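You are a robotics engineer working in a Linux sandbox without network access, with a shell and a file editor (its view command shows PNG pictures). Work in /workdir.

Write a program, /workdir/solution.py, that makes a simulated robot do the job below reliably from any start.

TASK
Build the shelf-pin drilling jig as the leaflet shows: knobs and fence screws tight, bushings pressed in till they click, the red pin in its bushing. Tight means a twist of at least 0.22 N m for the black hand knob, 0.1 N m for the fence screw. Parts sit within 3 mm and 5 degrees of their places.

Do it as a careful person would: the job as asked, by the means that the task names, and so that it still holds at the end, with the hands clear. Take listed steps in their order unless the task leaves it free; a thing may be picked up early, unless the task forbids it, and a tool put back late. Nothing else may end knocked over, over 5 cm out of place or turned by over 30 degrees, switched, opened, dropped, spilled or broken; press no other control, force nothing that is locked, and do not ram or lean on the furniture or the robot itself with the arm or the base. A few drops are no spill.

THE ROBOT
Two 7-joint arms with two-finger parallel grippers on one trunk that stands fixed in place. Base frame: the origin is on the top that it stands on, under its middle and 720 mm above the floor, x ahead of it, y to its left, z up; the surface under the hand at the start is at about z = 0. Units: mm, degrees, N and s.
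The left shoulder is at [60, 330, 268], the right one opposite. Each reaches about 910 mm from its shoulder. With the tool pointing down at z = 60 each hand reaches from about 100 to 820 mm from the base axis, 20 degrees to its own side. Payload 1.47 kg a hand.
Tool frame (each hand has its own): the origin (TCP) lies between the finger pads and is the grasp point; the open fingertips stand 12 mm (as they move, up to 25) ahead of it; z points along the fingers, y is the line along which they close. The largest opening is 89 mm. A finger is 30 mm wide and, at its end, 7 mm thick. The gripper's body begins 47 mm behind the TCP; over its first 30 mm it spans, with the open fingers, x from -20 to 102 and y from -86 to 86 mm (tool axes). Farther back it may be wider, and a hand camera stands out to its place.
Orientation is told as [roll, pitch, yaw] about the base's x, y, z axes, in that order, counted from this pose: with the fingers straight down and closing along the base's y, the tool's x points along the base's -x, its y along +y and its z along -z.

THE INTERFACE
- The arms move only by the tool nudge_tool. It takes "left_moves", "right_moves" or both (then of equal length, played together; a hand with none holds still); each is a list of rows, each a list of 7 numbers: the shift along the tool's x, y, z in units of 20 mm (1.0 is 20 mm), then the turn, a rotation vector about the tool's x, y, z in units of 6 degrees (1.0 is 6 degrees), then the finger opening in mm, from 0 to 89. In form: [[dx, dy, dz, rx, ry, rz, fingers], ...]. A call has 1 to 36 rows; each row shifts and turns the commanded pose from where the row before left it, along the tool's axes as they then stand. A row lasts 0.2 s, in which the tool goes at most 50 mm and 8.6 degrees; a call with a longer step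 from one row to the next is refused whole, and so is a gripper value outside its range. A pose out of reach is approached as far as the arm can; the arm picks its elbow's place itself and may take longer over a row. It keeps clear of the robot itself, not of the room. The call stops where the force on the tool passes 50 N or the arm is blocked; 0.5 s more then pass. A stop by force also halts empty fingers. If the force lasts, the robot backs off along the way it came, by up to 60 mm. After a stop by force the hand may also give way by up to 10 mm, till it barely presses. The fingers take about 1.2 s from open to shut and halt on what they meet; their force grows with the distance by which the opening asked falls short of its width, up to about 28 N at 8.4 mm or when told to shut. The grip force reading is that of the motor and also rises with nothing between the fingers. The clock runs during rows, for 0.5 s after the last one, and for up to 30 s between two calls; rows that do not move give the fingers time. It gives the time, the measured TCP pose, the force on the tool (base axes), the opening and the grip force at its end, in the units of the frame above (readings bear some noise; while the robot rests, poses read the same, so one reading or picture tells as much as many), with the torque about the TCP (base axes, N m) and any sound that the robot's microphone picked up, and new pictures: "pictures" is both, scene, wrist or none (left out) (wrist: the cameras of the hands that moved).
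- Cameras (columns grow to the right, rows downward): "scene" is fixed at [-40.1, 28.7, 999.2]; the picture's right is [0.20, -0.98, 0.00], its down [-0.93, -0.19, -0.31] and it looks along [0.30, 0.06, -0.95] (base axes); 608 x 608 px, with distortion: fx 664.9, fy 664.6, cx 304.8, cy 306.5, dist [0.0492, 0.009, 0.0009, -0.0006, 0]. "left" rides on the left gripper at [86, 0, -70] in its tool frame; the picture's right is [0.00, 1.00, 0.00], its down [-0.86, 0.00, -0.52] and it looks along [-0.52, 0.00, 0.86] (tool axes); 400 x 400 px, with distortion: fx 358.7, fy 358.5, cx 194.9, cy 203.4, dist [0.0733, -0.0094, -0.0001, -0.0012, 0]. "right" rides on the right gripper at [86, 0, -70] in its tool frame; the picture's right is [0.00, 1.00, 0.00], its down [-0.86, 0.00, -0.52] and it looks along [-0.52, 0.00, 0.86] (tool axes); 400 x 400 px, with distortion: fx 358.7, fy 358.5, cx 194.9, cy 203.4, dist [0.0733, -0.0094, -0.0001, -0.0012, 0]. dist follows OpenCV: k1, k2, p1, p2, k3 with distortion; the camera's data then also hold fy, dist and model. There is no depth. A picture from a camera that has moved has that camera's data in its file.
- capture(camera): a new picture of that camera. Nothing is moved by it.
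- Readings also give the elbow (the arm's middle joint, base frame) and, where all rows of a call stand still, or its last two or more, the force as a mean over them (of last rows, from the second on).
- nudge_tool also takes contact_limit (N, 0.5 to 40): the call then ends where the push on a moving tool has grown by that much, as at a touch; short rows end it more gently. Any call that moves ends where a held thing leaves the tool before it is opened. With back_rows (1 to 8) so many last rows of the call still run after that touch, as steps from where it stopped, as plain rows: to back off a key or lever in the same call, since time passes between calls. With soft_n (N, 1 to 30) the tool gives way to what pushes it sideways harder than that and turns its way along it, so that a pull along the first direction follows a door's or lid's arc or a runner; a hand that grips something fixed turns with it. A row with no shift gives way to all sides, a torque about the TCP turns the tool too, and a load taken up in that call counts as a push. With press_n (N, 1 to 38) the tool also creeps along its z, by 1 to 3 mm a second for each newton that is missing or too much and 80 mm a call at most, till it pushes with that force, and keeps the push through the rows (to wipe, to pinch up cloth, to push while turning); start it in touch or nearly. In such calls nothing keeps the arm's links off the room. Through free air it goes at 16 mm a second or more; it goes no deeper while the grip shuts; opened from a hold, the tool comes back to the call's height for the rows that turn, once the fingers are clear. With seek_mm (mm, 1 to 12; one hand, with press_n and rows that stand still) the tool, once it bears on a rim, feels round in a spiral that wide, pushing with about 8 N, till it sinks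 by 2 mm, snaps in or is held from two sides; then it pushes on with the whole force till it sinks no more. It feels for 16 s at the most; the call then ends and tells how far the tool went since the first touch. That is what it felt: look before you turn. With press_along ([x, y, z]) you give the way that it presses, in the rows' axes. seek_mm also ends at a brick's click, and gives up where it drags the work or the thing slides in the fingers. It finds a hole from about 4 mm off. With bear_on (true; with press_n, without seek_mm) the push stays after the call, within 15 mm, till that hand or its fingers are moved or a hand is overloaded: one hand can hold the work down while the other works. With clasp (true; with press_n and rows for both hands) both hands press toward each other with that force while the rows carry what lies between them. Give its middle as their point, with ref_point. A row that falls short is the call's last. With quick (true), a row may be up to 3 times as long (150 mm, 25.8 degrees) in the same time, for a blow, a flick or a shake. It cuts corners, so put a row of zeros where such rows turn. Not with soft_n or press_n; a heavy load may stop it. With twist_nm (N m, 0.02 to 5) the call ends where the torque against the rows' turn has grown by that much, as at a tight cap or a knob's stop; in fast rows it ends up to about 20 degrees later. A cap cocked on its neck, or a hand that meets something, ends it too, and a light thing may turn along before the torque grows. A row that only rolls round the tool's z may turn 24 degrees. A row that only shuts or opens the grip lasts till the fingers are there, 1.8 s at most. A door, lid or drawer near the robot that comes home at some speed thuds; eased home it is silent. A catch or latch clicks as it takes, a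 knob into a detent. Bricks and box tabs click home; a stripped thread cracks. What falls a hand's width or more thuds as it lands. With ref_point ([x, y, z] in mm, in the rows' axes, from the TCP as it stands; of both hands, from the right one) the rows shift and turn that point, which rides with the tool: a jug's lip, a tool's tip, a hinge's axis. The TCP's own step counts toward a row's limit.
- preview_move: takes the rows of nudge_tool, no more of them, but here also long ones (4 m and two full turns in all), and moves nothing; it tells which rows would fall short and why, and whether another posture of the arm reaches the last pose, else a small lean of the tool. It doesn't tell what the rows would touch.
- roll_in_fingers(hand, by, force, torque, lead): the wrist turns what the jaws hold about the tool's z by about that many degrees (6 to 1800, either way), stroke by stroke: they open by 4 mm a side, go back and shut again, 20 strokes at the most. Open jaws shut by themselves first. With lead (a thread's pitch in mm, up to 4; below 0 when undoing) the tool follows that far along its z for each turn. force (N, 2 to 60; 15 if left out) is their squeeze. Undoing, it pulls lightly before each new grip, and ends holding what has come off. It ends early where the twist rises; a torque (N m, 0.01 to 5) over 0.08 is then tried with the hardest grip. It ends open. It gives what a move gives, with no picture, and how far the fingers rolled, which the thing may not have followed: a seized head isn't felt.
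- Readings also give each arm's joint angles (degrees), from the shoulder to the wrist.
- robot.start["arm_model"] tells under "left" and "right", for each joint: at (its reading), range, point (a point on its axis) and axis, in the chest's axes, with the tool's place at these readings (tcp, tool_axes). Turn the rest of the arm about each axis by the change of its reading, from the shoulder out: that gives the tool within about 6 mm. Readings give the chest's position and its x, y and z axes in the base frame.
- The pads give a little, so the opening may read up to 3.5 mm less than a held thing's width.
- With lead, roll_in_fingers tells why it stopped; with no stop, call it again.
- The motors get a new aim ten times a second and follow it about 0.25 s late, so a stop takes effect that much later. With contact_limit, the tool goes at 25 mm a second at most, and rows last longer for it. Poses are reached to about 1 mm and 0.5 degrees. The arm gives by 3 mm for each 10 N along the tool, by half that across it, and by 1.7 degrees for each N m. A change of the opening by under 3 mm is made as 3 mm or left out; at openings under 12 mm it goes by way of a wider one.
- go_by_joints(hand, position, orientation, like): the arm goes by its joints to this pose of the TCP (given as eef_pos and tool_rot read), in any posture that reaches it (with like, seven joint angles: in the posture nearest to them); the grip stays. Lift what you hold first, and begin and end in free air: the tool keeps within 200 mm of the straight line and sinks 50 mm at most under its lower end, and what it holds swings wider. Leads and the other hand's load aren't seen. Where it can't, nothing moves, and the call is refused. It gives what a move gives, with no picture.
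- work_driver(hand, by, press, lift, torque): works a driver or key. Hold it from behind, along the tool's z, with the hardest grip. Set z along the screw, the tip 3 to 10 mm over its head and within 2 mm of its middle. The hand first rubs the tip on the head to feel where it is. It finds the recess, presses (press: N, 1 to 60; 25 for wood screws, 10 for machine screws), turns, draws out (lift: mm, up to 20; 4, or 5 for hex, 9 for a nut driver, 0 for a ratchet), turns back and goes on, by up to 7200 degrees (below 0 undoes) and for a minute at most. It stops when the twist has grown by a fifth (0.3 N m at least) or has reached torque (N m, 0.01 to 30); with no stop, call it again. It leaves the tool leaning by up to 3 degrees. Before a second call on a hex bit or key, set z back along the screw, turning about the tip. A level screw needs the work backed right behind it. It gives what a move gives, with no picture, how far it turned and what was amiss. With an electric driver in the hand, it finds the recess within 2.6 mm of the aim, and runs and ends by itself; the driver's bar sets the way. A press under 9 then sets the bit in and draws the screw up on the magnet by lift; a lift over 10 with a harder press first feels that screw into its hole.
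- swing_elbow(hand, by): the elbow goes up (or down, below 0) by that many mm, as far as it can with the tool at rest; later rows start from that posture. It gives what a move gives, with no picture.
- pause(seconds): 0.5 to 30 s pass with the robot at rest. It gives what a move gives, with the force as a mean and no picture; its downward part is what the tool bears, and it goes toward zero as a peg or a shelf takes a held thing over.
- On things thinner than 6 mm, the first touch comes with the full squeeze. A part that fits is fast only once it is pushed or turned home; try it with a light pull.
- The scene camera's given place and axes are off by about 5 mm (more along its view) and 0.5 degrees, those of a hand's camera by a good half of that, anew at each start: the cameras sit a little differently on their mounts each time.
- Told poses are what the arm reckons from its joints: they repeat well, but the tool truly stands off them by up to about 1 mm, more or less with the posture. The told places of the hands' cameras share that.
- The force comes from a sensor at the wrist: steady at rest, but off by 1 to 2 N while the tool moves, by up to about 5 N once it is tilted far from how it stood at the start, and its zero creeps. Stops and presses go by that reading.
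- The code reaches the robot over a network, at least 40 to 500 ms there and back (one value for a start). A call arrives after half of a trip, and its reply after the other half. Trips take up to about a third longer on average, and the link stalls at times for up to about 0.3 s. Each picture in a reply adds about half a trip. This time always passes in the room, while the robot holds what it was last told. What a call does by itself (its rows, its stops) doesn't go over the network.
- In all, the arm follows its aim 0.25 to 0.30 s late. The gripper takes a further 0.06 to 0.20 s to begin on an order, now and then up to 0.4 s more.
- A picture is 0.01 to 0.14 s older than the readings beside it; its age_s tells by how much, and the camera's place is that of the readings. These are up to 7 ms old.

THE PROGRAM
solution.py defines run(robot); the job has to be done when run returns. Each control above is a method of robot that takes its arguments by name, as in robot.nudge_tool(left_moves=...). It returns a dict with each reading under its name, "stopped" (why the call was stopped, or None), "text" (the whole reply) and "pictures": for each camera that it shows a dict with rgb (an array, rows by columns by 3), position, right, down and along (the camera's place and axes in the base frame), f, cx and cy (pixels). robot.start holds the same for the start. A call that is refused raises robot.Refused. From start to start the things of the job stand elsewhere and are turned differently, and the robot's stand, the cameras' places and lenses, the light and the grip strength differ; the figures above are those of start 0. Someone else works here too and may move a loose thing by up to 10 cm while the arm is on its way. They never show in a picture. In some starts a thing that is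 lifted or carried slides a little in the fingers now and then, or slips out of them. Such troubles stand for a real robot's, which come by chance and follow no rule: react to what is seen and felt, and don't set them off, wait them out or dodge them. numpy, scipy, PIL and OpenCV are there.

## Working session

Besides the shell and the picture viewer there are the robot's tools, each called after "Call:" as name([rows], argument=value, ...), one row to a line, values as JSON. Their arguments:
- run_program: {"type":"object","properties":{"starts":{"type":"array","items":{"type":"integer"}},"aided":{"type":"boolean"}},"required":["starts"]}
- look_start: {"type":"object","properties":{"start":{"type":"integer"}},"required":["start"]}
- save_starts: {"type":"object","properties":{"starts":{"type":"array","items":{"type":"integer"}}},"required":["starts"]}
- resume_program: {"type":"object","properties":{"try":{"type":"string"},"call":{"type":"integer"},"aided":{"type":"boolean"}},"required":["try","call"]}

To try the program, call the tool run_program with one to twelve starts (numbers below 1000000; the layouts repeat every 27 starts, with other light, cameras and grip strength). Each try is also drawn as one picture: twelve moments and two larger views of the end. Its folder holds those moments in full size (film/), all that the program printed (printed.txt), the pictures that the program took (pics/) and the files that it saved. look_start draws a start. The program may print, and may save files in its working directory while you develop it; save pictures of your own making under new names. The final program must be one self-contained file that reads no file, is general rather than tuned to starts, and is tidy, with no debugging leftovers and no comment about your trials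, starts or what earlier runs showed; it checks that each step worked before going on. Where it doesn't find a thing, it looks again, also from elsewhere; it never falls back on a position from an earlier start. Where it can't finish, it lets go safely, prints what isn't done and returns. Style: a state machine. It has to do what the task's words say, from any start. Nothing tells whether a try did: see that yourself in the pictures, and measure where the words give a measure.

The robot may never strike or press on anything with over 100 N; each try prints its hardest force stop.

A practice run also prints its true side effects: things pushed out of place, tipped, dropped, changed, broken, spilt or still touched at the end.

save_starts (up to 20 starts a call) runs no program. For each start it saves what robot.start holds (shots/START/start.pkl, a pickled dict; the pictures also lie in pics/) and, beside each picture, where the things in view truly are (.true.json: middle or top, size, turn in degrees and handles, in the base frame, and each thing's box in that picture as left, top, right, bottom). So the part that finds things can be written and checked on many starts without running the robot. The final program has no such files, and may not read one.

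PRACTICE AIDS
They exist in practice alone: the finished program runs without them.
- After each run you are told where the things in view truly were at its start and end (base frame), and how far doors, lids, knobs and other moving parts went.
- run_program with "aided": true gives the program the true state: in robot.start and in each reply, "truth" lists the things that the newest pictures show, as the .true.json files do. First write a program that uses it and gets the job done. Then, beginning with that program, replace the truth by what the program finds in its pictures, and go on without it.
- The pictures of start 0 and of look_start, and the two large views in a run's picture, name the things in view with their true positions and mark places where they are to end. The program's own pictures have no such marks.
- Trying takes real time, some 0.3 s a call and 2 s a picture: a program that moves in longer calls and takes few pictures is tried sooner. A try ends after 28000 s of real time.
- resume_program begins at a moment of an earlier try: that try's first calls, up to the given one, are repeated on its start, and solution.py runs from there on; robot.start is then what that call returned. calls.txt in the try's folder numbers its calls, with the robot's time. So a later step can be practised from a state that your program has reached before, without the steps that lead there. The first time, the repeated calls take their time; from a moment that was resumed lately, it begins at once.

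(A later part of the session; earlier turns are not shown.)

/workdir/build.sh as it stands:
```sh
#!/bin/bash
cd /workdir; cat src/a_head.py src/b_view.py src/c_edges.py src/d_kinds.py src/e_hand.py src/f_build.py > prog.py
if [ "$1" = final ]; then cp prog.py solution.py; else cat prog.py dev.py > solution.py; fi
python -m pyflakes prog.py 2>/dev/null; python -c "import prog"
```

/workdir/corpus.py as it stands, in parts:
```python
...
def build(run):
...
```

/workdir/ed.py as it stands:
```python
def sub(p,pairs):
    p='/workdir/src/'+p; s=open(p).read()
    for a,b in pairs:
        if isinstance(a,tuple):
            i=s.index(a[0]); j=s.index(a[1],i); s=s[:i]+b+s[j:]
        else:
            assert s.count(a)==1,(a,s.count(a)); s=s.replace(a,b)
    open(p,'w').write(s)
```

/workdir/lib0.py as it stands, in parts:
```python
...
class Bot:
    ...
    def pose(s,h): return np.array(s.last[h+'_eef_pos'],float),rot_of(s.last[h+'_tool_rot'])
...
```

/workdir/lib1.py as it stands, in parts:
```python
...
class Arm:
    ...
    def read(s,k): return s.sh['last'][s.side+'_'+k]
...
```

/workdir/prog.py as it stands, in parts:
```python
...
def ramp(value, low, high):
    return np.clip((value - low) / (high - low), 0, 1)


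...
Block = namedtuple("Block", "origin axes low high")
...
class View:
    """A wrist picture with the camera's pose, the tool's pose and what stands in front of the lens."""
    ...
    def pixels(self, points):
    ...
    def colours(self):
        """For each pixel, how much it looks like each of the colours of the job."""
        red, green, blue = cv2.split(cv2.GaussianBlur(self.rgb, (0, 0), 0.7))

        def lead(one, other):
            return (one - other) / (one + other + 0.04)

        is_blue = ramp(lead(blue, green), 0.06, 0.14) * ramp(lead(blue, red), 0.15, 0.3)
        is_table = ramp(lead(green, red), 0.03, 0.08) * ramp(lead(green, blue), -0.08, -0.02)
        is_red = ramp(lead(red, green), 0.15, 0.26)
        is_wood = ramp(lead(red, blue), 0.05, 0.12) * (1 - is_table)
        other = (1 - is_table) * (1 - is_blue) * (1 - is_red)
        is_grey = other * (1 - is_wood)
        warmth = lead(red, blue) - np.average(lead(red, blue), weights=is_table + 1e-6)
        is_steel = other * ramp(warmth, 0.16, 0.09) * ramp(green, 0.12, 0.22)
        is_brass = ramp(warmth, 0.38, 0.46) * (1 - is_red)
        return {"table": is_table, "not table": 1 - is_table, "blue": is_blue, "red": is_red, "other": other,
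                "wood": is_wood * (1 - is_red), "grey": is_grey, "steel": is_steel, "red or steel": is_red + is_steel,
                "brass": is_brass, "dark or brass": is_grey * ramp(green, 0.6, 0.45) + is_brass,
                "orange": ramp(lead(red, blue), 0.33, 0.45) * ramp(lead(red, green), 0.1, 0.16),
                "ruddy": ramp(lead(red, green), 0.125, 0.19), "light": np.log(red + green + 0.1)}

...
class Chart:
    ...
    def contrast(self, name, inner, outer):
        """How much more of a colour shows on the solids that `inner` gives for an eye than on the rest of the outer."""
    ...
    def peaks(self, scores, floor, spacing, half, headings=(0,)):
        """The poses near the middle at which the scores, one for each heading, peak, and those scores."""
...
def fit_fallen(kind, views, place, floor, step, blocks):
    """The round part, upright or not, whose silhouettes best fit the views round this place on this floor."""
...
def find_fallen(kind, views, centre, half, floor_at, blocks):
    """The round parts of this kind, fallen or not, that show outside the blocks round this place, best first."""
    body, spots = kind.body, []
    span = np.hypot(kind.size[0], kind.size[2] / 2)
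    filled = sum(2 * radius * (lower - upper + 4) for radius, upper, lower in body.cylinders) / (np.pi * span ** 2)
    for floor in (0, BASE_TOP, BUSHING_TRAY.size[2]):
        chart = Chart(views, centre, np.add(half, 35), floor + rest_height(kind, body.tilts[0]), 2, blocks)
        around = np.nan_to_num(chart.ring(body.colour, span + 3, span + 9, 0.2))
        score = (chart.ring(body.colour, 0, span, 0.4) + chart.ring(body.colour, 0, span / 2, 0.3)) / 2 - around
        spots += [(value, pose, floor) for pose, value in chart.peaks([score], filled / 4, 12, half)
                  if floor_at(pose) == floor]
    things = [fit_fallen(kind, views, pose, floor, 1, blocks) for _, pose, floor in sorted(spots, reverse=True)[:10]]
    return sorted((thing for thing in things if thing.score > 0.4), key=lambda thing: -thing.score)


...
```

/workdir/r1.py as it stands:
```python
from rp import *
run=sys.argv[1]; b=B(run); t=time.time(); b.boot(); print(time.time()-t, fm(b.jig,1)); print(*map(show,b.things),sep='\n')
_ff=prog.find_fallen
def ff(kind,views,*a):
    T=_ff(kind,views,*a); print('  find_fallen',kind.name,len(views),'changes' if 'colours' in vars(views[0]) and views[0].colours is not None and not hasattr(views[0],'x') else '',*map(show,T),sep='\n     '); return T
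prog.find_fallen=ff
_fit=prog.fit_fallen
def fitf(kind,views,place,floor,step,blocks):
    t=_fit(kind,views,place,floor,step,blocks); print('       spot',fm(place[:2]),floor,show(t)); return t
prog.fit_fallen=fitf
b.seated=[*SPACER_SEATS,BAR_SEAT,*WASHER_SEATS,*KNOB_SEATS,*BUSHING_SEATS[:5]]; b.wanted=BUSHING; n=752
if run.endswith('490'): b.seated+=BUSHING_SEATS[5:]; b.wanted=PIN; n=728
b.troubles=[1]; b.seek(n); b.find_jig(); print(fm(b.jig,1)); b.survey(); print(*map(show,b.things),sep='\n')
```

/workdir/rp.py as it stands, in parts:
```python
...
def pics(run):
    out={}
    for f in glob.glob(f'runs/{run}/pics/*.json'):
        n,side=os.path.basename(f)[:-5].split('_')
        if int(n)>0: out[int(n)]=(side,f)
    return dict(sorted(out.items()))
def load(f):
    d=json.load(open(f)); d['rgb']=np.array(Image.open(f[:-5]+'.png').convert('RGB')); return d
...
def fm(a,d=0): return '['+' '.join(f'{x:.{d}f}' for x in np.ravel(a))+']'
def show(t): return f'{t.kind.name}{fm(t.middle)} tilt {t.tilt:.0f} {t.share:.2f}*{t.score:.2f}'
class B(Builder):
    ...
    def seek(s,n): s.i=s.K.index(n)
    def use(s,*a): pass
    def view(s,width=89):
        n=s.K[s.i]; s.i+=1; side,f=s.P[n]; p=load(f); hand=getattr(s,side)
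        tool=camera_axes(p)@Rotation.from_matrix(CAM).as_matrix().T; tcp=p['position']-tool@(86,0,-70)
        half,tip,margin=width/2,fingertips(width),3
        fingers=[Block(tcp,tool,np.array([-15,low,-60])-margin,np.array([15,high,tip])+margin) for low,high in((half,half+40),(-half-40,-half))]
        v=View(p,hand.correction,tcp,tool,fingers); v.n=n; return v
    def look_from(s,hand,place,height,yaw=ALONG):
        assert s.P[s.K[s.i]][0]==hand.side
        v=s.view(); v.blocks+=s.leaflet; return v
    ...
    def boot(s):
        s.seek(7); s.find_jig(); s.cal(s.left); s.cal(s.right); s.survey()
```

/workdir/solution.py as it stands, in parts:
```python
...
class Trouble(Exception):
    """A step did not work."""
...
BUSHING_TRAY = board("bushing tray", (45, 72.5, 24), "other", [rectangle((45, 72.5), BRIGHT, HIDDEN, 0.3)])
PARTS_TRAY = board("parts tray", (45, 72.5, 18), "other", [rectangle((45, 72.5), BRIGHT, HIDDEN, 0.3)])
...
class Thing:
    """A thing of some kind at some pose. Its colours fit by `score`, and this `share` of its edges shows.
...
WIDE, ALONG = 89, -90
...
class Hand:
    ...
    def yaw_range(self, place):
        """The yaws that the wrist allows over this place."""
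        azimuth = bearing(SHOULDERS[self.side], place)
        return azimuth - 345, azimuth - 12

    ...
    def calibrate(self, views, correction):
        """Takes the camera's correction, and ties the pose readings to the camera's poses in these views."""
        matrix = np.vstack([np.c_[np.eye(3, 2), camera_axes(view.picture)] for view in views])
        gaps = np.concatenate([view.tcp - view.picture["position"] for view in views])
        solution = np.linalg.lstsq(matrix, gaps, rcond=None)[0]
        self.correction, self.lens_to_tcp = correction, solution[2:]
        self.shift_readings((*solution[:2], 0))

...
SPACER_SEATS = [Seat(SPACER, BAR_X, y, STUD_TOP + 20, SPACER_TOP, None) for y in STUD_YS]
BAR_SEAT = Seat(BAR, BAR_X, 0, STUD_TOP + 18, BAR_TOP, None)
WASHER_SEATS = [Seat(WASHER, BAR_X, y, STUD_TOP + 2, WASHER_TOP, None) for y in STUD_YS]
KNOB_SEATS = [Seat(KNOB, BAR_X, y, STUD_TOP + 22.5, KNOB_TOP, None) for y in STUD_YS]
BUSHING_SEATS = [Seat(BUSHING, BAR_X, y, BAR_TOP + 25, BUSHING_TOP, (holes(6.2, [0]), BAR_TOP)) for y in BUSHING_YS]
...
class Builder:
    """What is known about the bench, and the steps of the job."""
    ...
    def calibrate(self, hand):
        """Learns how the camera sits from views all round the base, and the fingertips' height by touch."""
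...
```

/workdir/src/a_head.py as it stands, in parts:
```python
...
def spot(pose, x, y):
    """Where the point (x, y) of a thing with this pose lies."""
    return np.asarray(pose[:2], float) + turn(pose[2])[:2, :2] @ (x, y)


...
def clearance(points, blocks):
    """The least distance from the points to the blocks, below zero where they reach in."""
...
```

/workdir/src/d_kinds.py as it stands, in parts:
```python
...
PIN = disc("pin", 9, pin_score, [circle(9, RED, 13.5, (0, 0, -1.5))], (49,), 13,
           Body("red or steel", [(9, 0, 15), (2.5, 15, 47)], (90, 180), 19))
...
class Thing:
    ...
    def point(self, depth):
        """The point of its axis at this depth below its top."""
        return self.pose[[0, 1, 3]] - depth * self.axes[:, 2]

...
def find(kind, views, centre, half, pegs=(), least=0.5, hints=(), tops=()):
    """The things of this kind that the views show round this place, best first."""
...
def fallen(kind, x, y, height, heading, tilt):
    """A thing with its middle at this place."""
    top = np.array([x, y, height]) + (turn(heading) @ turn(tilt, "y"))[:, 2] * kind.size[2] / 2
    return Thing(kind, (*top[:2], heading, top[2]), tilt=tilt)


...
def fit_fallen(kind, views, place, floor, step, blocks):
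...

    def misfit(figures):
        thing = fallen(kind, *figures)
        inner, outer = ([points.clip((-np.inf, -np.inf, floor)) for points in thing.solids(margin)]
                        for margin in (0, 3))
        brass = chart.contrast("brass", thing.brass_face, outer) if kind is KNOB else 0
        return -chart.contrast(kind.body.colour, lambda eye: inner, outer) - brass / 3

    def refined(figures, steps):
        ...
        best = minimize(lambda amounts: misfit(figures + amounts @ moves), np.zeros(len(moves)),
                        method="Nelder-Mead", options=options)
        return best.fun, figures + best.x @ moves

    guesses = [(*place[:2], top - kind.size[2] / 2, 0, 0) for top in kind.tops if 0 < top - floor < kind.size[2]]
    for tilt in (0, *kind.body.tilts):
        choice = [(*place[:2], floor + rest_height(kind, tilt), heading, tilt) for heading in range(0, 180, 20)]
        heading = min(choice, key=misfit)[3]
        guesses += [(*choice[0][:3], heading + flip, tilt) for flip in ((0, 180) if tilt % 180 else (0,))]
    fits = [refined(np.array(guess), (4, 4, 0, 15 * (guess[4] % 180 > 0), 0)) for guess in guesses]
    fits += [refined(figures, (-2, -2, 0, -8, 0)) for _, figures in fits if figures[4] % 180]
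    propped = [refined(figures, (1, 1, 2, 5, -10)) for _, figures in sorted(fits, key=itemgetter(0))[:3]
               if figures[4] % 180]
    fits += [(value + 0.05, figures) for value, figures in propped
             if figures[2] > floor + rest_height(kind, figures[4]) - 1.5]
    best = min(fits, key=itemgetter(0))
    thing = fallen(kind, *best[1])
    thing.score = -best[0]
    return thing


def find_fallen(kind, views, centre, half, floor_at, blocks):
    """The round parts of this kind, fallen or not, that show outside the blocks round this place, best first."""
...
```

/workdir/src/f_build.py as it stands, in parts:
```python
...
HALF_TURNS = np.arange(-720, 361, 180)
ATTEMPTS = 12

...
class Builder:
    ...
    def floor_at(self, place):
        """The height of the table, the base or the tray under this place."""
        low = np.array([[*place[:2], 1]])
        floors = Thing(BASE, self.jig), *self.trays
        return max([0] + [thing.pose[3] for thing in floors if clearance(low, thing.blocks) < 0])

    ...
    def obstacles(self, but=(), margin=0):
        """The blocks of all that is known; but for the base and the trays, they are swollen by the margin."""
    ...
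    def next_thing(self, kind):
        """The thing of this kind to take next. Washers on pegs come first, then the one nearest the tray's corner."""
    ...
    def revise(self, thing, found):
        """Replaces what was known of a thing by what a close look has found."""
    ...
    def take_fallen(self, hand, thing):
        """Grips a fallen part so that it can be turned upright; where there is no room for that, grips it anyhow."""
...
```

View /workdir/m1.png

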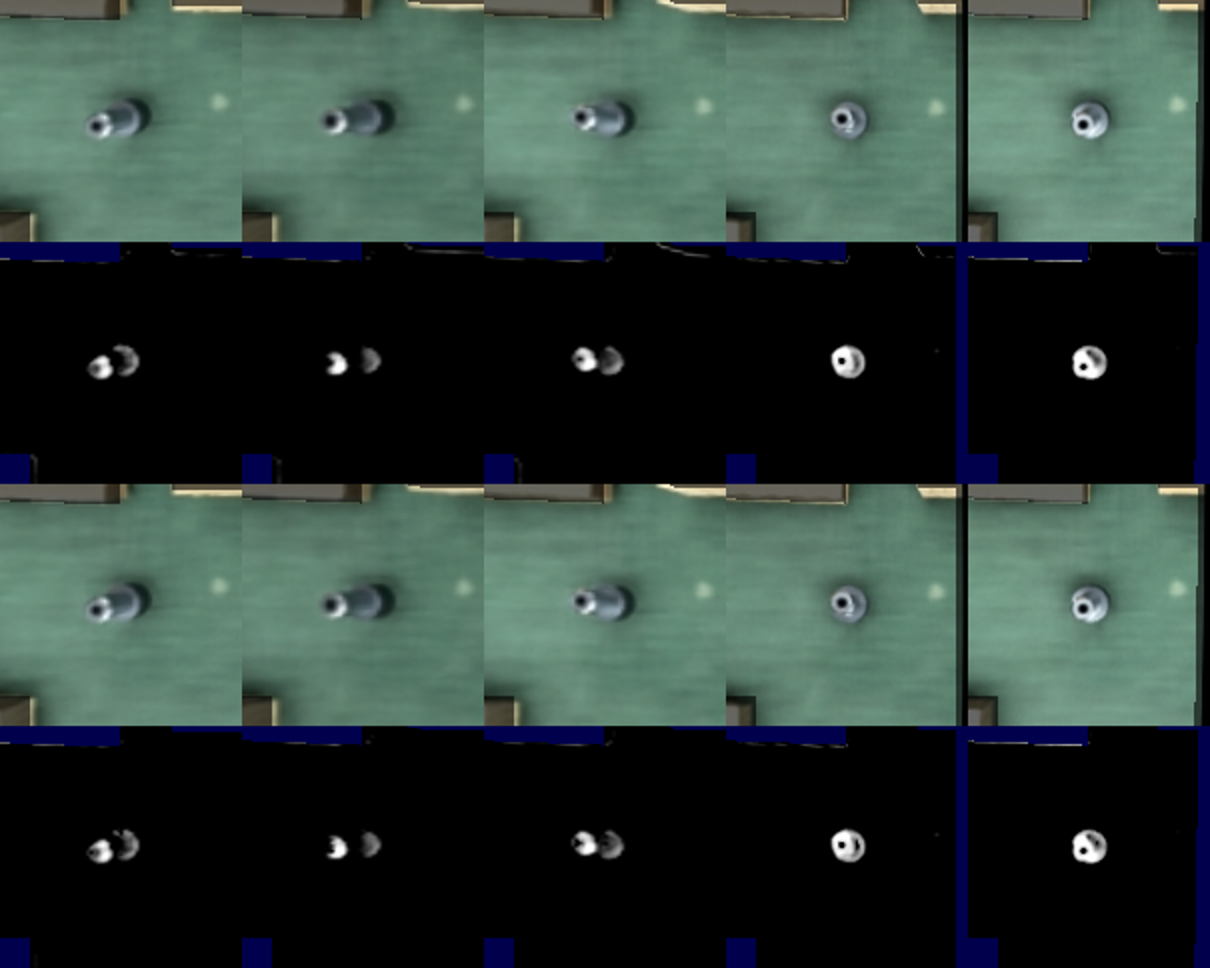

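View /workdir/m2.png

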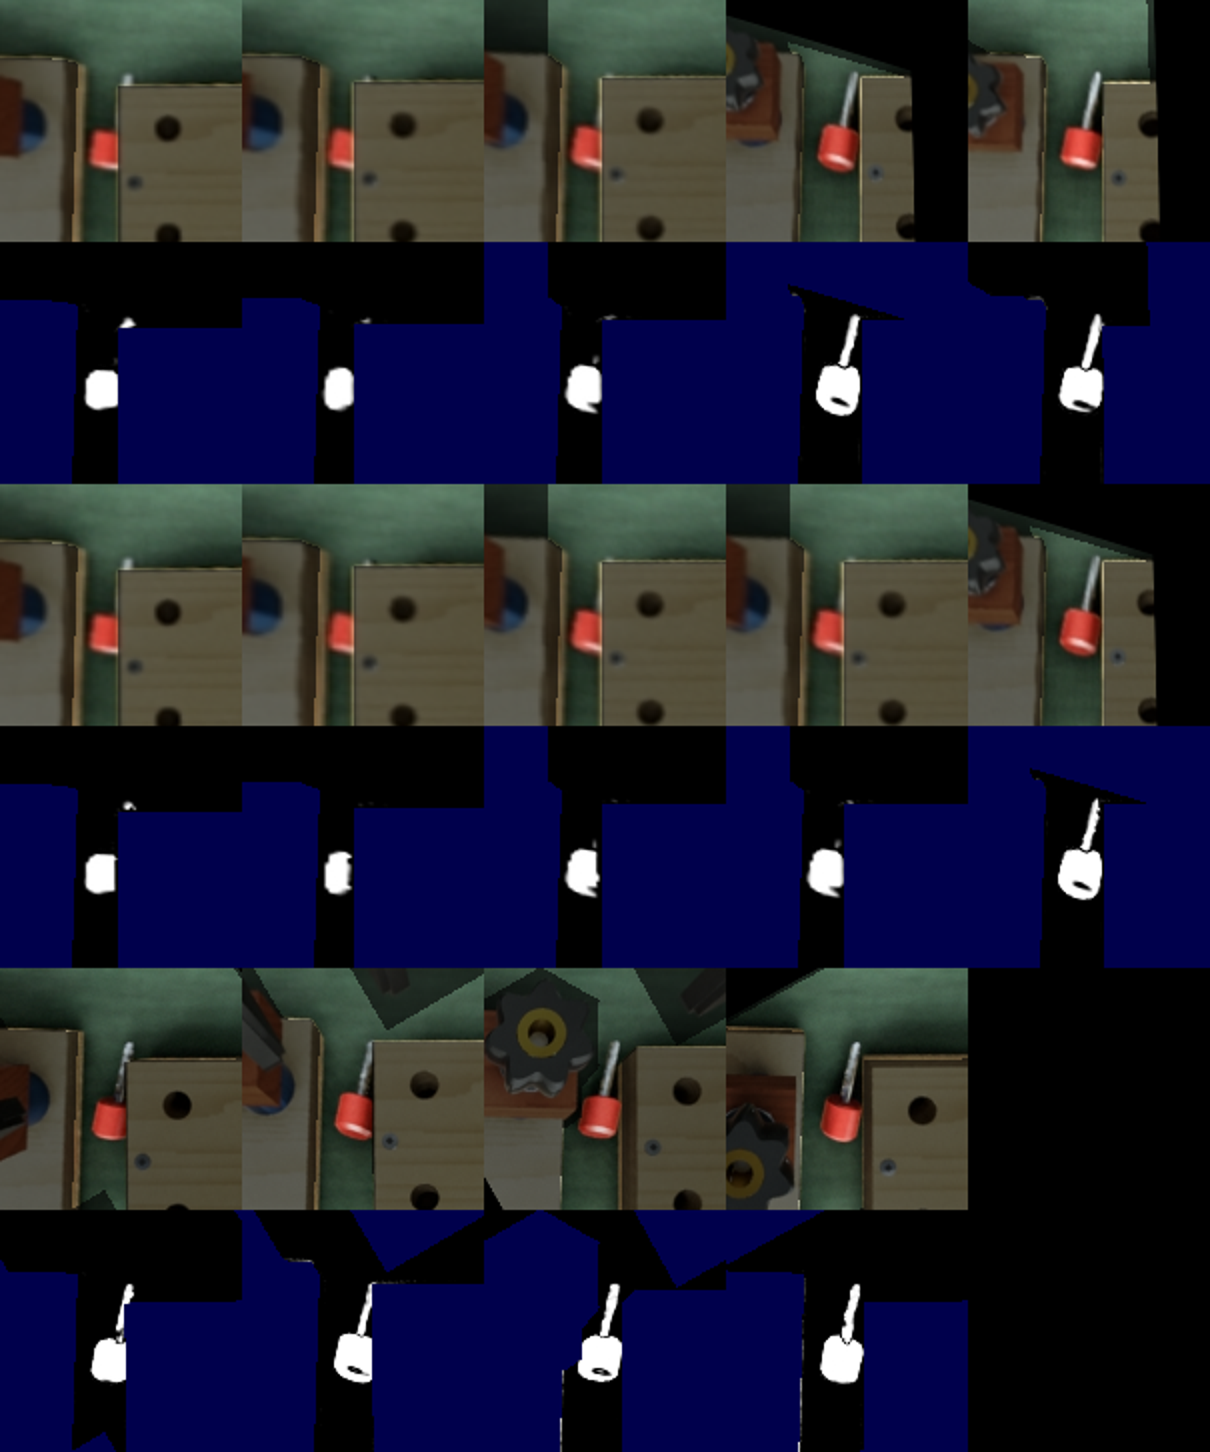

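```bash
cd /workdir && cat corpus.py | head -60; ls -la corpus1.pkl; grep -l corpus t*.py x*.py e*.py; python - <<'E'
from rp import *
P=pics('089_start482')
def lead(a,b): return (a-b)/(a+b+0.04)
np.set_printoptions(linewidth=220,precision=2,suppress=True)
for n in (759,):
    p=load(P[n][1]); rgb=cv2.GaussianBlur(p['rgb'].astype(np.float32)/255,(0,0),0.7); r,g,b=cv2.split(rgb)
    s=np.s_[150:174:2,208:229:2]
    print(lead(g,r)[s]); print(lead(g,b)[s]); print(g[s])
    t=(lead(g,r)>0.08)&(lead(g,b)>-0.02); print(np.percentile(lead(g,r)[t],[1,5,25,50,75]),np.percentile(lead(g,b)[t],[1,5,25,50,75]))
E
```

```text
import glob,re,os,json,pickle,numpy as np
from camlib import load
from scipy.spatial.transform import Rotation as Rot
DOWN=np.diag([-1.,1.,-1.])
def build(run):
    lines=[l for l in open(run+'/printed.txt') if re.match(r'\s*[\d.]+ [lr] ',l) and ' go:' not in l]
    pics=[f for f in sorted(glob.glob(run+'/pics/*.png')) if not os.path.basename(f).startswith('000')]
    assert len(lines)==len(pics),(len(lines),len(pics))
    out=[]
    for l,f in zip(lines,pics):
        m=re.match(r'\s*[\d.]+ ([lr]) (.*?): (\[.*?\]) (\[.*?\]).* w ([\d.]+)',l)
        out.append(dict(tag=m[2],side={'l':'left','r':'right'}[m[1]],pos=np.array(eval(m[3])),rot=Rot.from_euler('xyz',eval(m[4]),degrees=True).as_matrix()@DOWN,width=float(m[5]),pic=load(f),file=f))
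    return out
if __name__=='__main__':
    C={int(r.split('start')[1]):build(r) for r in glob.glob('runs/021_*')}
    pickle.dump(C,open('corpus1.pkl','wb'))
    for s,V in sorted(C.items()):
        for side in('left','right'):
            v=[v for v in V if v['side']==side]
            m=np.array([x['rot'].T@(x['pic']['position']-x['pos']) for x in v]); a=np.array([x['rot'].T@x['pic']['along'] for x in v])
            print(s,side,len(v),m.mean(0).round(2),m.std(0).round(2),a.mean(0).round(4),v[0]['pic']['f'],v[0]['pic']['cx'],v[0]['pic']['cy'],v[0]['pic']['dist'],v[0]['pic']['rgb'].shape)
-rw-r--r-- 1 agent agent 121617889 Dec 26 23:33 corpus1.pkl
[[0.15 0.15 0.15 0.15 0.15 0.15 0.15 0.15 0.14 0.14 0.14]
 [0.15 0.15 0.15 0.15 0.15 0.15 0.15 0.14 0.14 0.14 0.14]
 [0.15 0.15 0.15 0.15 0.15 0.15 0.15 0.14 0.14 0.14 0.14]
 [0.15 0.15 0.16 0.15 0.15 0.15 0.15 0.15 0.14 0.15 0.14]
 [0.15 0.15 0.15 0.15 0.15 0.15 0.16 0.15 0.15 0.15 0.14]
 [0.15 0.14 0.14 0.15 0.15 0.15 0.16 0.15 0.15 0.14 0.15]
 [0.15 0.15 0.14 0.15 0.15 0.15 0.15 0.15 0.15 0.14 0.15]
 [0.15 0.15 0.15 0.15 0.15 0.15 0.15 0.15 0.15 0.15 0.15]
 [0.15 0.15 0.15 0.15 0.15 0.15 0.15 0.15 0.15 0.15 0.15]
 [0.15 0.15 0.15 0.15 0.15 0.15 0.15 0.15 0.15 0.15 0.15]
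 [0.15 0.15 0.15 0.15 0.15 0.15 0.15 0.15 0.15 0.15 0.14]
 [0.15 0.15 0.15 0.15 0.15 0.15 0.16 0.15 0.15 0.15 0.15]]
[[0.08 0.07 0.07 0.07 0.07 0.07 0.07 0.06 0.06 0.07 0.07]
 [0.08 0.07 0.07 0.07 0.07 0.07 0.07 0.06 0.06 0.06 0.07]
 [0.07 0.07 0.07 0.07 0.07 0.07 0.07 0.06 0.06 0.06 0.06]
 [0.07 0.07 0.08 0.07 0.07 0.07 0.07 0.06 0.06 0.06 0.06]
 [0.07 0.06 0.07 0.07 0.07 0.07 0.07 0.06 0.07 0.06 0.06]
 [0.07 0.06 0.06 0.07 0.07 0.07 0.07 0.07 0.07 0.07 0.07]
 [0.07 0.07 0.07 0.07 0.07 0.07 0.07 0.07 0.07 0.06 0.07]
 [0.07 0.07 0.07 0.07 0.07 0.07 0.07 0.07 0.07 0.07 0.07]
 [0.07 0.07 0.07 0.07 0.07 0.07 0.07 0.07 0.07 0.07 0.07]
 [0.07 0.07 0.07 0.07 0.07 0.07 0.07 0.07 0.07 0.07 0.07]
 [0.07 0.07 0.07 0.07 0.07 0.07 0.07 0.07 0.07 0.07 0.07]
 [0.07 0.07 0.07 0.07 0.07 0.07 0.07 0.07 0.07 0.07 0.07]]
[[0.48 0.48 0.48 0.49 0.5  0.51 0.52 0.51 0.51 0.5  0.5 ]
 [0.49 0.48 0.49 0.51 0.51 0.52 0.52 0.51 0.5  0.5  0.5 ]
 [0.5  0.49 0.49 0.51 0.52 0.52 0.52 0.5  0.5  0.5  0.5 ]
 [0.5  0.5  0.5  0.52 0.52 0.52 0.52 0.5  0.5  0.5  0.5 ]
 [0.5  0.5  0.5  0.52 0.52 0.53 0.53 0.51 0.52 0.51 0.51]
 [0.51 0.51 0.51 0.53 0.52 0.53 0.53 0.52 0.52 0.52 0.51]
 [0.52 0.52 0.52 0.52 0.51 0.53 0.54 0.54 0.53 0.52 0.51]
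 [0.53 0.53 0.52 0.53 0.52 0.53 0.54 0.53 0.52 0.52 0.51]
 [0.53 0.53 0.53 0.52 0.52 0.52 0.53 0.51 0.51 0.5  0.5 ]
 [0.53 0.53 0.53 0.52 0.51 0.52 0.53 0.51 0.49 0.49 0.5 ]
 [0.53 0.53 0.53 0.51 0.5  0.51 0.52 0.5  0.49 0.49 0.5 ]
 [0.54 0.53 0.53 0.51 0.5  0.52 0.52 0.5  0.48 0.49 0.49]]
[0.11 0.13 0.14 0.15 0.16] [0.05 0.05 0.06 0.07 0.07]
```

```bash
cd /workdir && python - <<'E'
from rp import *
P=pics('089_start482')
def lead(a,b): return (a-b)/(a+b+0.04)
np.set_printoptions(linewidth=220,precision=2,suppress=True)
p=load(P[759][1]); rgb=cv2.GaussianBlur(p['rgb'].astype(np.float32)/255,(0,0),0.7); r,g,b=cv2.split(rgb)
v=View(p,np.zeros(6),0,0,[]); u,w=v.pixels(np.array([380,206,12.])); u,w=int(u),int(w); print(u,w)
s=np.s_[w-12:w+13:2,u-10:u+11:2]
print(np.hstack([(100*x[s]).round().astype(int) for x in (lead(g,r),lead(g,b),g)]))
E
ls runs | tr '\n' ' ' | tail -c 2500; grep -l "DROP\|slipped" runs/0[5-8]*/trace.txt | wc -l; grep -h "fallen \(bushing\|screw\|pin\) \[[0-9, ]*\] \[" runs/0[5-8]*/trace.txt | awk '{print $2, $(NF-2), $NF}' | sort | tr '\n' ';'
```

```text
183 239
[[17 17 17 17 18 17 16 14 16 15 15  8  8  8  7  7  6  7  7  7  7  7 38 36 35 31 29 31 37 44 47 49 50]
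 [16 16 22 24 21 22 21 16 15 15 15  7  7  8  6  3  3  5  6  7  7  7 36 32 21 16 18 18 22 36 45 48 49]
 [15 17 17  9  7  7 11 18 15 15 15  7  6  1 -2 -3 -3 -1  4  6  7  7 35 25 20 29 40 45 34 27 42 46 48]
 [14 12  8  8  8  6  6 10 15 15 15  6  2 -2 -4 -4 -4 -3 -1  5  6  7 36 30 33 34 38 56 62 42 42 46 48]
 [14  9  6  9 11  8  6  7 13 14 15  5  0 -3 -3 -3 -3 -3 -2  4  6  7 38 38 39 33 35 54 62 52 47 49 50]
 [14 10  8 11 11  8  7  8 12 14 15  5  1 -2 -2 -3 -3 -3 -1  4  7  7 41 40 37 31 37 50 58 52 48 51 52]
 [14 11 10  9  7  6  8 10 13 15 15  6  3 -1 -2 -2 -2 -1  2  5  7  7 45 44 35 35 50 61 49 50 50 53 55]
 [14 12  8  4  3  2  5 12 14 15 14  6  5  1 -2 -2 -1  1  5  6  7  7 47 47 45 56 61 86 65 53 53 55 56]
 [14 12  5  4  6  4  5 11 14 15 14  7  6  2 -2 -5 -2  1  5  7  7  7 50 49 52 41 19 45 72 55 55 56 57]
 [14 13  8  5  7  6  9 13 15 15 14  7  7  4 -1 -2 -1  3  6  6  7  7 53 51 55 46 30 47 53 55 56 58 58]
 [14 14 12 10  9 10 13 14 15 14 14  7  7  5  3  2  3  6  6  7  7  6 55 54 57 57 60 58 57 57 57 58 59]
 [14 14 14 13 13 13 14 14 14 14 14  7  7  6  6  6  6  6  7  7  7  7 55 56 58 59 60 60 58 58 59 59 60]
 [15 15 14 14 14 14 14 14 15 15 14  7  7  6  7  7  6  7  7  7  7  6 55 56 58 58 59 58 57 58 58 59 60]]
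 021_start21 021_start3 021_start4 021_start5 021_start9 022_start31 022_start40 023_start40 024_start1 024_start14 025_start1 025_start14 026_start31 027_start31 027_start40 028_start31 028_start40 029_start31 030_start31 031_start56 031_start62 031_start70 031_start77 032_start56 033_start81 033_start83 033_start87 033_start88 033_start91 033_start93 035_start108 035_start119 035_start124 036_start135 036_start139 036_start146 037_start139 037_start146 038_start166 038_start172 038_start176 038_start181 039_start166 040_start176 041_start176 042_start176 043_start176 044_start176 045_start167 045_start170 045_start175 045_start193 046_start193 047_start193 048_start163 048_start168 048_start169 048_start171 048_start174 048_start220 049_start189 049_start191 049_start192 049_start199 049_start200 049_start204 049_start206 049_start247 050_start200 051_start257 051_start259 052_start200 053_start200 054_start200 055_start200 056_start261 057_start262 058_start262 059_start247 059_start290 059_start291 059_start292 059_start293 059_start294 059_start295 059_start296 060_start293 061_start293 062_start293 063_start291 064_start295 065_start295 066_start293 067_start293 068_start300 068_start307 068_start314 069_start314 070_start400 070_start401 070_start402 070_start403 070_start404 070_start405 070_start406 070_start407 070_start408 070_start409 070_start410 070_start411 071_start409 072_start412 072_start413 072_start414 072_start415 072_start416 072_start417 072_start418 072_start419 072_start420 072_start421 072_start422 072_start423 073_start418 074_start418 075_start418 076_start418 077_start418 078_start418 079_start418 080_start408 081_start418 082_start418 083_start424 083_start425 083_start426 083_start427 083_start428 083_start429 083_start430 083_start431 083_start432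 083_start433 083_start434 083_start445 084_start431 085_start446 085_start447 085_start448 085_start449 085_start450 085_start451 085_start452 085_start453 085_start454 085_start455 085_start456 085_start457 086_start458 086_start459 086_start460 086_start461 086_start462 086_start463 086_start464 086_start465 086_start466 086_start467 086_start468 086_start469 087_start446 088_start459 088_start461 088_start467 088_start470 088_start471 088_start472 088_start473 088_start474 088_start475 088_start476 088_start477 088_start478 089_start479 089_start480 089_start481 089_start482 089_start483 089_start484 089_start485 089_start486 089_start487 089_start488 089_start489 089_start490 19
bushing 0 0.47;bushing 0 0.69;bushing 180 0.51;bushing 80 0.44;bushing 80 0.45;bushing 80 0.45;bushing 80 0.56;bushing 80 0.58;bushing 80 0.58;bushing 80 0.59;bushing 80 0.63;bushing 80 0.64;bushing 80 0.67;bushing 80 0.69;bushing 80 0.70;bushing 80 0.73;bushing 80 0.73;pin 180 0.70;pin 90 0.72;pin 90 0.85;screw 84 0.44;screw 84 0.45;screw 84 0.53;screw 84 0.53;screw 84 0.58;screw 84 0.61;
```

```bash
cd /workdir && cp prog.py prog_old.py && python - <<'E'
from ed import sub
sub('b_view.py',[('''        warmth = lead(red, blue) - np.average(lead(red, blue), weights=is_table + 1e-6)
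        is_steel = other * ramp(warmth, 0.16, 0.09) * ramp(green, 0.12, 0.22)
''','''        warmth = lead(red, blue) - np.average(lead(red, blue), weights=is_table + 1e-6)
        tint = lead(green, red) + lead(green, blue)
        mirrors_table = ramp(tint / max(np.average(tint, weights=is_table + 1e-6), 0.1), 0.65, 0.35) * is_table
        is_steel = (other + mirrors_table) * ramp(warmth, 0.16, 0.09) * ramp(green, 0.12, 0.22)
''')])
sub('d_kinds.py',[('''chart.peaks([score], filled / 4, 12, half)
                  if floor_at(pose) == floor]''','''chart.peaks([score * (chart.count > 0)], filled / 4, 12, half)
                  if floor_at(pose) == floor]'''),
('''        spots += [(value, pose, floor) for pose, value in chart.peaks([score * (chart.count > 0)], filled / 4, 12, half)
                  if floor_at(pose) == floor]''','''        peaks = chart.peaks([score * (chart.count > 0)], filled / 4, 12, half)
        spots += [(value, pose, floor) for pose, value in peaks if floor_at(pose) == floor]'''),
("if thing.score > 0.4), key","if thing.score > 0.3), key")])
sub('f_build.py',[("ATTEMPTS = 12","ATTEMPTS = 15")])
E
./build.sh; (python r1.py 089_start482 > /tmp/a.txt 2>&1 & python r1.py 089_start490 > /tmp/b.txt 2>&1; wait); tail -n +22 /tmp/a.txt; tail -n +22 /tmp/b.txt
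cat > r3.py <<'E'
import glob,re,pickle,sys,numpy as np, prog, prog_old
from rp import pics,load
L=[]
for f in sorted(glob.glob('runs/0[5-8]*/trace.txt')):
    for l in open(f):
        m=re.match(r'\s+fallen (\w+) (\[[\d, ]+\]) \[(.*?)\] head (\S+) tilt (\S+) q (\S+)',l)
        if m and m[1] in('bushing','screw','pin'): L.append((f.split('/')[1],m))
for run,m in L[int(sys.argv[1])::2]:
    try: V={v['n']:v for v in pickle.load(open(f'runs/{run}/views.pkl','rb'))}
    except Exception: continue
    P=list(pics(run).values()); at=np.array(m[3].split(),float); out=[]
    try:
      for M in (prog_old,prog):
        vs=[M.View(load(P[n-1][1]),V[n]['cor'],V[n]['tcp'],V[n]['tool'],[M.Block(*b) for b in V[n]['blocks']]) for n in eval(m[2])]
        t=M.fit_fallen(getattr(M,m[1].upper()),vs,at,18 if at[2]>20 and m[1]!='pin' else 0,0.5,[])
        out.append('[%.1f %.1f %.1f] head %.0f tilt %.0f q %.2f'%(*t.middle,t.pose[2]%360,t.tilt,t.score))
    except Exception as e: out.append(repr(e))
    print(run,m[1],m[3],m[4],m[5],m[6],'|',' | '.join(out),flush=True)
E
(python r3.py 0 > /tmp/a.txt 2>&1 & python r3.py 1 > /tmp/b.txt 2>&1; wait); cat /tmp/a.txt /tmp/b.txt
```

```text
[269.2 60.2 -2.1 18.0]
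       spot [381 205] 0 bushing[380 205 13] tilt 180 1.00*0.63
       spot [245 -83] 18 bushing[241 -76 26] tilt 80 1.00*0.23
  find_fallen
     bushing
     14
     changes
     bushing[380 205 13] tilt 180 1.00*0.63
bushing tray[278 314 12] tilt 0 0.85*0.67
parts tray[278 -195 9] tilt 0 0.74*0.66
fence[439 55 10] tilt 0 1.00*0.70
pin[305 -244 26] tilt 0 0.96*0.97
screw[306 -144 21] tilt 0 0.86*0.92
screw[306 -193 21] tilt 0 0.76*0.85
driver[403 -201 116] tilt 0 0.96*0.94
bushing[380 205 13] tilt 180 1.00*0.63
[220.0 12.2 -1.8 18.0]
       spot [211 189] 0 pin[212 194 9] tilt 90 1.00*0.67
       spot [109 -303] 0 pin[94 -295 9] tilt 90 1.00*0.09
       spot [277 147] 18 pin[277 132 27] tilt 90 1.00*0.13
       spot [225 121] 18 pin[227 127 27] tilt 90 1.00*0.06
       spot [223 97] 18 pin[228 96 27] tilt 90 1.00*0.04
       spot [55 273] 0 pin[55 273 24] tilt 0 1.00*0.10
  find_fallen
     pin
     15
     changes
     pin[212 194 9] tilt 90 1.00*0.67
bushing tray[228 264 12] tilt 0 0.83*0.60
parts tray[228 -245 9] tilt 0 0.74*0.56
fence[396 8 10] tilt 0 1.00*0.68
screw[255 -193 21] tilt 0 0.91*0.80
screw[255 -244 21] tilt 0 0.76*0.77
driver[352 -255 116] tilt 0 0.52*0.93
pin[212 194 9] tilt 90 1.00*0.67
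056_start261 bushing 254.2 265.7 20.5 0 0 0.69 | [254.7 265.7 20.5] head 0 tilt 0 q 0.69 | [254.7 265.7 20.5] head 0 tilt 0 q 0.69
056_start261 bushing 129.6 82.2 8.3 61 80 0.67 | [129.2 82.1 8.3] head 61 tilt 80 q 0.67 | [129.4 82.1 8.3] head 63 tilt 80 q 0.71
056_start261 bushing 601.8 259.7 8.3 91 80 0.58 | [601.7 260.2 8.3] head 89 tilt 80 q 0.22 | [603.9 260.2 8.3] head 90 tilt 80 q 0.22
058_start262 screw 141.9 -127.5 4.8 272 84 0.58 | [141.5 -103.6 17.0] head 80 tilt 0 q 0.44 | [141.0 -107.6 17.0] head 80 tilt 180 q 0.44
059_start292 bushing 140.8 -94.2 8.3 274 80 0.58 | [140.9 -94.2 8.3] head 273 tilt 80 q 0.58 | [140.5 -94.1 8.3] head 271 tilt 80 q 0.74
068_start300 pin 284.0 -102.0 23.5 60 180 0.70 | [284.2 -101.9 23.5] head 60 tilt 180 q 0.66 | [284.1 -102.0 23.5] head 60 tilt 180 q 0.66
068_start314 bushing 269.2 174.9 26.3 264 80 0.45 | [270.1 174.1 26.3] head 266 tilt 80 q 0.32 | [270.0 173.9 26.3] head 268 tilt 80 q 0.32
068_start314 screw 293.3 -77.1 22.8 174 84 0.53 | [293.5 -76.8 22.8] head 174 tilt 84 q 0.50 | [293.5 -76.8 22.8] head 174 tilt 84 q 0.50
068_start314 screw 277.5 162.1 22.8 81 84 0.45 | [282.1 161.9 21.0] head 0 tilt 0 q 0.43 | [282.2 162.1 21.0] head 0 tilt 0 q 0.43
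069_start314 bushing 268.9 174.6 26.3 265 80 0.44 | [268.9 174.6 20.5] head 0 tilt 0 q -1.00 | [268.9 174.6 20.5] head 0 tilt 0 q -1.00
083_start425 bushing 254.0 420.9 8.3 95 80 0.69 | [254.2 421.0 8.3] head 91 tilt 80 q 0.69 | [254.0 421.2 8.3] head 94 tilt 80 q 0.79
083_start429 bushing 296.7 265.2 36.5 120 180 0.51 | [297.0 265.7 30.5] head 100 tilt 0 q 0.54 | [297.1 265.7 30.5] head 100 tilt 0 q 0.55
088_start473 bushing 258.5 365.2 32.3 21 80 0.63 | [258.3 366.1 26.3] head 23 tilt 80 q 0.59 | [258.3 366.1 26.3] head 23 tilt 80 q 0.59
056_start261 bushing 147.8 81.0 8.3 133 80 0.64 | [147.4 80.8 8.3] head 132 tilt 80 q 0.64 | [147.6 80.6 8.3] head 133 tilt 80 q 0.69
056_start261 bushing 141.1 94.9 8.3 270 80 0.70 | [140.9 95.1 8.3] head 270 tilt 80 q 0.70 | [141.2 95.0 8.3] head 272 tilt 80 q 0.73
058_start262 pin 243.1 -299.8 9.0 193 90 0.72 | [241.5 -300.3 9.0] head 194 tilt 90 q 0.66 | [241.6 -300.4 9.0] head 194 tilt 90 q 0.65
059_start292 bushing 203.3 304.1 8.3 19 80 0.56 | [203.5 304.3 8.3] head 23 tilt 80 q 0.56 | [203.0 304.9 8.3] head 23 tilt 80 q 0.70
068_start300 bushing 367.1 294.8 8.3 160 80 0.73 | [367.1 294.8 8.3] head 159 tilt 80 q 0.73 | [367.1 295.0 8.3] head 159 tilt 80 q 0.76
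068_start300 screw 310.2 -149.7 22.8 75 84 0.61 | [310.5 -149.9 22.8] head 77 tilt 84 q 0.61 | [310.5 -149.9 22.8] head 77 tilt 84 q 0.61
068_start314 pin 319.0 -230.0 27.0 145 90 0.85 | [313.3 -219.5 23.5] head 120 tilt 180 q 0.30 | [313.3 -219.5 23.5] head 120 tilt 180 q 0.30
068_start314 screw 273.4 165.6 22.8 81 84 0.44 | [278.5 165.4 21.0] head 0 tilt 0 q 0.43 | [278.5 165.4 21.0] head 0 tilt 0 q 0.43
068_start314 screw 292.3 -69.3 22.8 120 84 0.53 | [293.5 -70.1 25.3] head 115 tilt 74 q 0.45 | [293.5 -70.1 25.3] head 115 tilt 74 q 0.45
069_start314 bushing 142.1 96.2 8.3 276 80 0.59 | [142.1 96.2 12.5] head 0 tilt 0 q -1.00 | [142.1 96.2 12.5] head 0 tilt 0 q -1.00
083_start429 bushing 299.4 265.8 36.5 160 0 0.47 | [300.0 266.2 30.5] head 60 tilt 0 q 0.53 | [300.0 266.2 30.5] head 60 tilt 0 q 0.57
083_start429 bushing 134.3 100.0 8.3 325 80 0.45 | [134.5 99.9 8.3] head 336 tilt 80 q 0.45 | [134.0 100.0 8.3] head 332 tilt 80 q 0.69
088_start473 bushing 124.4 23.5 8.3 85 80 0.73 | [124.5 23.5 8.3] head 85 tilt 80 q 0.73 | [124.5 23.7 8.3] head 83 tilt 80 q 0.77
```

```bash
cd /workdir && grep -n "def clearance" -A12 src/a_head.py && python - <<'E'
from ed import sub
sub('d_kinds.py',[('''
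    def misfit(figures):
        thing = fallen(kind, *figures)
''','''    near = [block for block in blocks if clearance(middle, [block]) < kind.size[2]]

    def misfit(figures):
        thing = fallen(kind, *figures)
'''),
('''        return -chart.contrast(kind.body.colour, lambda eye: inner, outer) - brass / 3
''','''        ends = np.array([thing.point(0), thing.point(kind.size[2])])
        buried = max(0, -2 - clearance(ends, near)) if near and thing.tilt % 180 else 0
        return buried / 25 - chart.contrast(kind.body.colour, lambda eye: inner, outer) - brass / 3
'''),
('''if tilt % 180 else (0,))]
''','''if tilt % 180 else (0,))]
        if tilt % 180:
            guesses.append(min(((*spot((*place[:2], heading), -kind.size[2] / 3, 0), choice[0][2], heading, tilt)
                                for heading in range(0, 360, 20)), key=misfit))
''')])
E
./build.sh; cat > r4.py <<'E'
exec(open('r1.py').read())
if run.endswith('490'):
    pin=b.next_thing(PIN); b.seek(857); views=[b.view(29) for _ in range(4)]; place=pin.middle; masks=b.obstacles([pin],1.5)
    print('upright',find(PIN,views,place[:2],15,b.pegs,0.4,tops={49,47}))
    found=[prog.fit_fallen(PIN,views,s.middle,b.floor_at(s.middle),0.5,masks) for s in prog.find_fallen(PIN,views,place[:2],30,b.floor_at,masks)[:1]]
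    pin=b.revise(pin,found); print(show(pin),pin.pose)
    _r=b.rate_grip; G=[]
    def rg(*a,**k): g=_r(*a,**k); G.append(g); return g
    b.rate_grip=rg; b.seize=lambda *a: print('seize',a[2:]); b.take_fallen(b.left,pin)
    for g in G[:2]+sorted(G,reverse=True)[:6]: print('%.2f open %.1f yaw %.0f'%g[:3],fm(g[3],1))
E
(python r4.py 089_start482 > /tmp/a.txt 2>&1 & python r4.py 089_start490 > /tmp/b.txt 2>&1; wait); tail -n +22 /tmp/a.txt; tail -n +22 /tmp/b.txt
```

```text
108:def clearance(points, blocks):
109-    """The least distance from the points to the blocks, below zero where they reach in."""
110-    least = np.inf
111-    for origin, axes, low, high in blocks:
112-        local = (points - origin) @ axes
113-        out = np.maximum(low - local, local - high)
114-        least = min(least, (np.linalg.norm(np.maximum(out, 0), axis=1) + np.minimum(out.max(1), 0)).min())
115-    return least
[269.2 60.2 -2.1 18.0]
       spot [381 205] 0 bushing[380 205 13] tilt 180 1.00*0.63
       spot [245 -83] 18 bushing[242 -76 26] tilt 80 1.00*0.23
  find_fallen
     bushing
     14
     changes
     bushing[380 205 13] tilt 180 1.00*0.63
bushing tray[278 314 12] tilt 0 0.85*0.67
parts tray[278 -195 9] tilt 0 0.74*0.66
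fence[439 55 10] tilt 0 1.00*0.70
pin[305 -244 26] tilt 0 0.96*0.97
screw[306 -144 21] tilt 0 0.86*0.92
screw[306 -193 21] tilt 0 0.76*0.85
driver[403 -201 116] tilt 0 0.96*0.94
bushing[380 205 13] tilt 180 1.00*0.63
[220.0 12.2 -1.8 18.0]
       spot [211 189] 0 pin[212 177 24] tilt 180 1.00*0.56
       spot [109 -303] 0 pin[108 -304 9] tilt 90 1.00*0.10
       spot [277 147] 18 pin[277 132 27] tilt 90 1.00*0.13
       spot [225 121] 18 pin[226 127 27] tilt 90 1.00*0.06
       spot [223 97] 18 pin[240 96 27] tilt 90 1.00*0.05
       spot [55 273] 0 pin[55 273 24] tilt 0 1.00*0.10
  find_fallen
     pin
     15
     changes
     pin[212 177 24] tilt 180 1.00*0.56
bushing tray[228 264 12] tilt 0 0.83*0.60
parts tray[228 -245 9] tilt 0 0.74*0.56
fence[396 8 10] tilt 0 1.00*0.68
screw[255 -193 21] tilt 0 0.91*0.80
screw[255 -244 21] tilt 0 0.76*0.77
driver[352 -255 116] tilt 0 0.52*0.93
pin[212 177 24] tilt 180 1.00*0.56
upright []
       spot [205 190] 0 pin[197 183 9] tilt 90 1.00*0.79
  find_fallen
     pin
     4
     changes
     pin[197 183 9] tilt 90 1.00*0.79
       spot [197 183] 0 pin[197 182 9] tilt 90 1.00*0.79
pin[197 182 9] tilt 90 1.00*0.79 [220.08013068 177.06974041 -12.49618587   9.        ]
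seize ((np.float64(0.4228997565643067), np.float64(55.52119379481385), np.float64(-91.81922207193674), (np.float64(196.9463594929588), np.float64(176.15756823980664), np.float64(24.886750284795205))), inf)
-11.05 open 16.0 yaw -372 [186.9 184.4 28.2]
-10.52 open 11.0 yaw -372 [186.9 184.4 28.2]
0.42 open 55.5 yaw -92 [196.9 176.2 24.9]
0.16 open 53.0 yaw -102 [197.1 182.2 25.3]
-1.43 open 55.5 yaw -92 [196.9 173.2 24.9]
-1.95 open 53.0 yaw -102 [196.5 179.2 25.3]
-2.56 open 55.5 yaw -92 [197.0 179.2 24.9]
-2.78 open 53.0 yaw -102 [197.8 185.1 25.3]
```

```bash
cd /workdir && cat > r5.py <<'E'
from rp import *
import base64
run=sys.argv[1]; os.system('./build.sh'); b=B(run); b.boot()
D=dict(jig=b.jig,bench=b.bench,leaflet=[tuple(x) for x in b.leaflet],cor=[b.left.correction,b.right.correction],
 trays=[(t.kind.name,t.pose) for t in b.trays],
 views=[({**v.picture,'rgb':cv2.imencode('.png',v.picture['rgb'])[1].tobytes()},v.tcp,v.tool,v.eye,v.axes,v.n) for v in b.first_views])
state,nb,wanted=('fit pin 1',6,'PIN') if run.endswith('490') else ('press in bushing 6',5,'BUSHING')
open('solution.py','a').write(f'''
import base64 as _b
_D=_pk.loads(_b.b64decode({base64.b64encode(pickle.dumps(D))!r}))
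_st0=Builder.states
def _st(b):
    A=_st0(b); K=list(A)
    def prep():
        b.jig,b.bench,b.leaflet=_D['jig'],_D['bench'],[Block(*x) for x in _D['leaflet']]
        b.things=[Thing(BUSHING_TRAY if n=='bushing tray' else PARTS_TRAY,p) for n,p in _D['trays']]
        b.seated=[*SPACER_SEATS,BAR_SEAT,*WASHER_SEATS,*KNOB_SEATS,*BUSHING_SEATS[:{nb}]]; b.wanted={wanted}
        for pic,tcp,tool,eye,axes,n in _D['views']:
            pic['rgb']=cv2.imdecode(np.frombuffer(pic['rgb'],np.uint8),1); v=View(pic,np.zeros(6),tcp,tool,[]); v.eye,v.axes,v.n=eye,axes,-n; b.first_views.append(v)
        for hand,cor in zip((b.right,b.left),_D['cor'][::-1]):
            b.use(hand,WIDE); middle=spot(b.jig,30,0); low,high=hand.yaw_range(middle)
            hand.calibrate([b.look_from(hand,middle,170,yaw) for yaw in range(90,-451,-90) if low-5<yaw<high+5],cor)
        raise Trouble('resumed')
    first=A[{state!r}]; done=[]
    def act():
        if not done: done.append(1); prep()
        first()
    return {{{state!r}:act,'withdraw':A['withdraw']}}
Builder.states=_st
''')
E
python r5.py 089_start490 && ls -la solution.py && python -c "import solution"
```

```text
-rw-r--r-- 1 agent agent 4722520 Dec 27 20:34 solution.py
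```

Call:
resume_program(try="089_start490", call=714)

```text
start 490: the program ran to its end; ended at 1692 s after 130 calls; force stops 0; side effects: none; picture: runs/090_start490/film.png
truly, at the start (base frame, mm): jig base middle [220.0, 10.0, 37.0], turned -90.0 degrees; guide bar middle [332.0, -21.0, 9.0], turned -95.0 degrees; jig fence middle [397.0, 8.0, 10.0], turned -86.0 degrees; jig spacer middle [308.0, 206.0, 10.0], turned -101.0 degrees; fender washer middle [204.0, -215.0, 29.0], turned -90.0 degrees; jig spacer middle [309.0, 282.0, 10.0], turned -89.0 degrees; fender washer middle [204.0, -274.0, 29.0], turned -89.0 degrees; index pin middle [256.0, -295.0, 26.0], turned -90.0 degrees; drill bushing middle [204.0, 265.0, 21.0], turned -90.0 degrees; drill bushing middle [204.0, 215.0, 21.0], turned -90.0 degrees; drill bushing middle [256.0, 315.0, 21.0], turned -90.0 degrees; drill bushing middle [256.0, 265.0, 21.0], turned -90.0 degrees; drill bushing middle [256.0, 215.0, 21.0], turned -90.0 degrees; black hand knob middle [406.0, 203.0, 11.0], turned -104.0 degrees; fence screw middle [256.0, -195.0, 21.0], turned -90.0 degrees; black hand knob middle [283.0, 379.0, 11.0], turned -50.0 degrees
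truly, at the end (base frame, mm): jig base middle [219.0, 13.0, 37.0], turned -92.0 degrees; guide bar middle [197.0, 13.0, 47.0], turned -92.0 degrees; jig fence middle [397.0, 8.0, 10.0], turned -86.0 degrees; jig spacer middle [202.0, 139.0, 28.0], turned -21.0 degrees; fender washer middle [201.0, 138.0, 57.0], turned -72.0 degrees; index pin middle [200.0, 93.0, 59.0], turned 77.0 degrees; drill bushing middle [195.0, -67.0, 53.0], turned -94.0 degrees; drill bushing middle [196.0, -35.0, 53.0], turned -90.0 degrees; drill bushing middle [199.0, 61.0, 53.0], turned -92.0 degrees; drill bushing middle [198.0, 29.0, 53.0], turned -92.0 degrees; drill bushing middle [197.0, -3.0, 53.0], turned -90.0 degrees; drill bushing middle [200.0, 93.0, 53.0], turned -92.0 degrees; black hand knob middle [202.0, 139.0, 69.0], turned 162.0 degrees; fence screw middle [256.0, -195.0, 21.0], turned -90.0 degrees; black hand knob middle [192.0, -111.0, 69.0], turned -92.0 degrees; fence screw middle [256.0, -245.0, 21.0], turned -90.0 degrees
fit pin 1: resumed
The jig is built.
calls 130 t 1692.4 cpu 22
```

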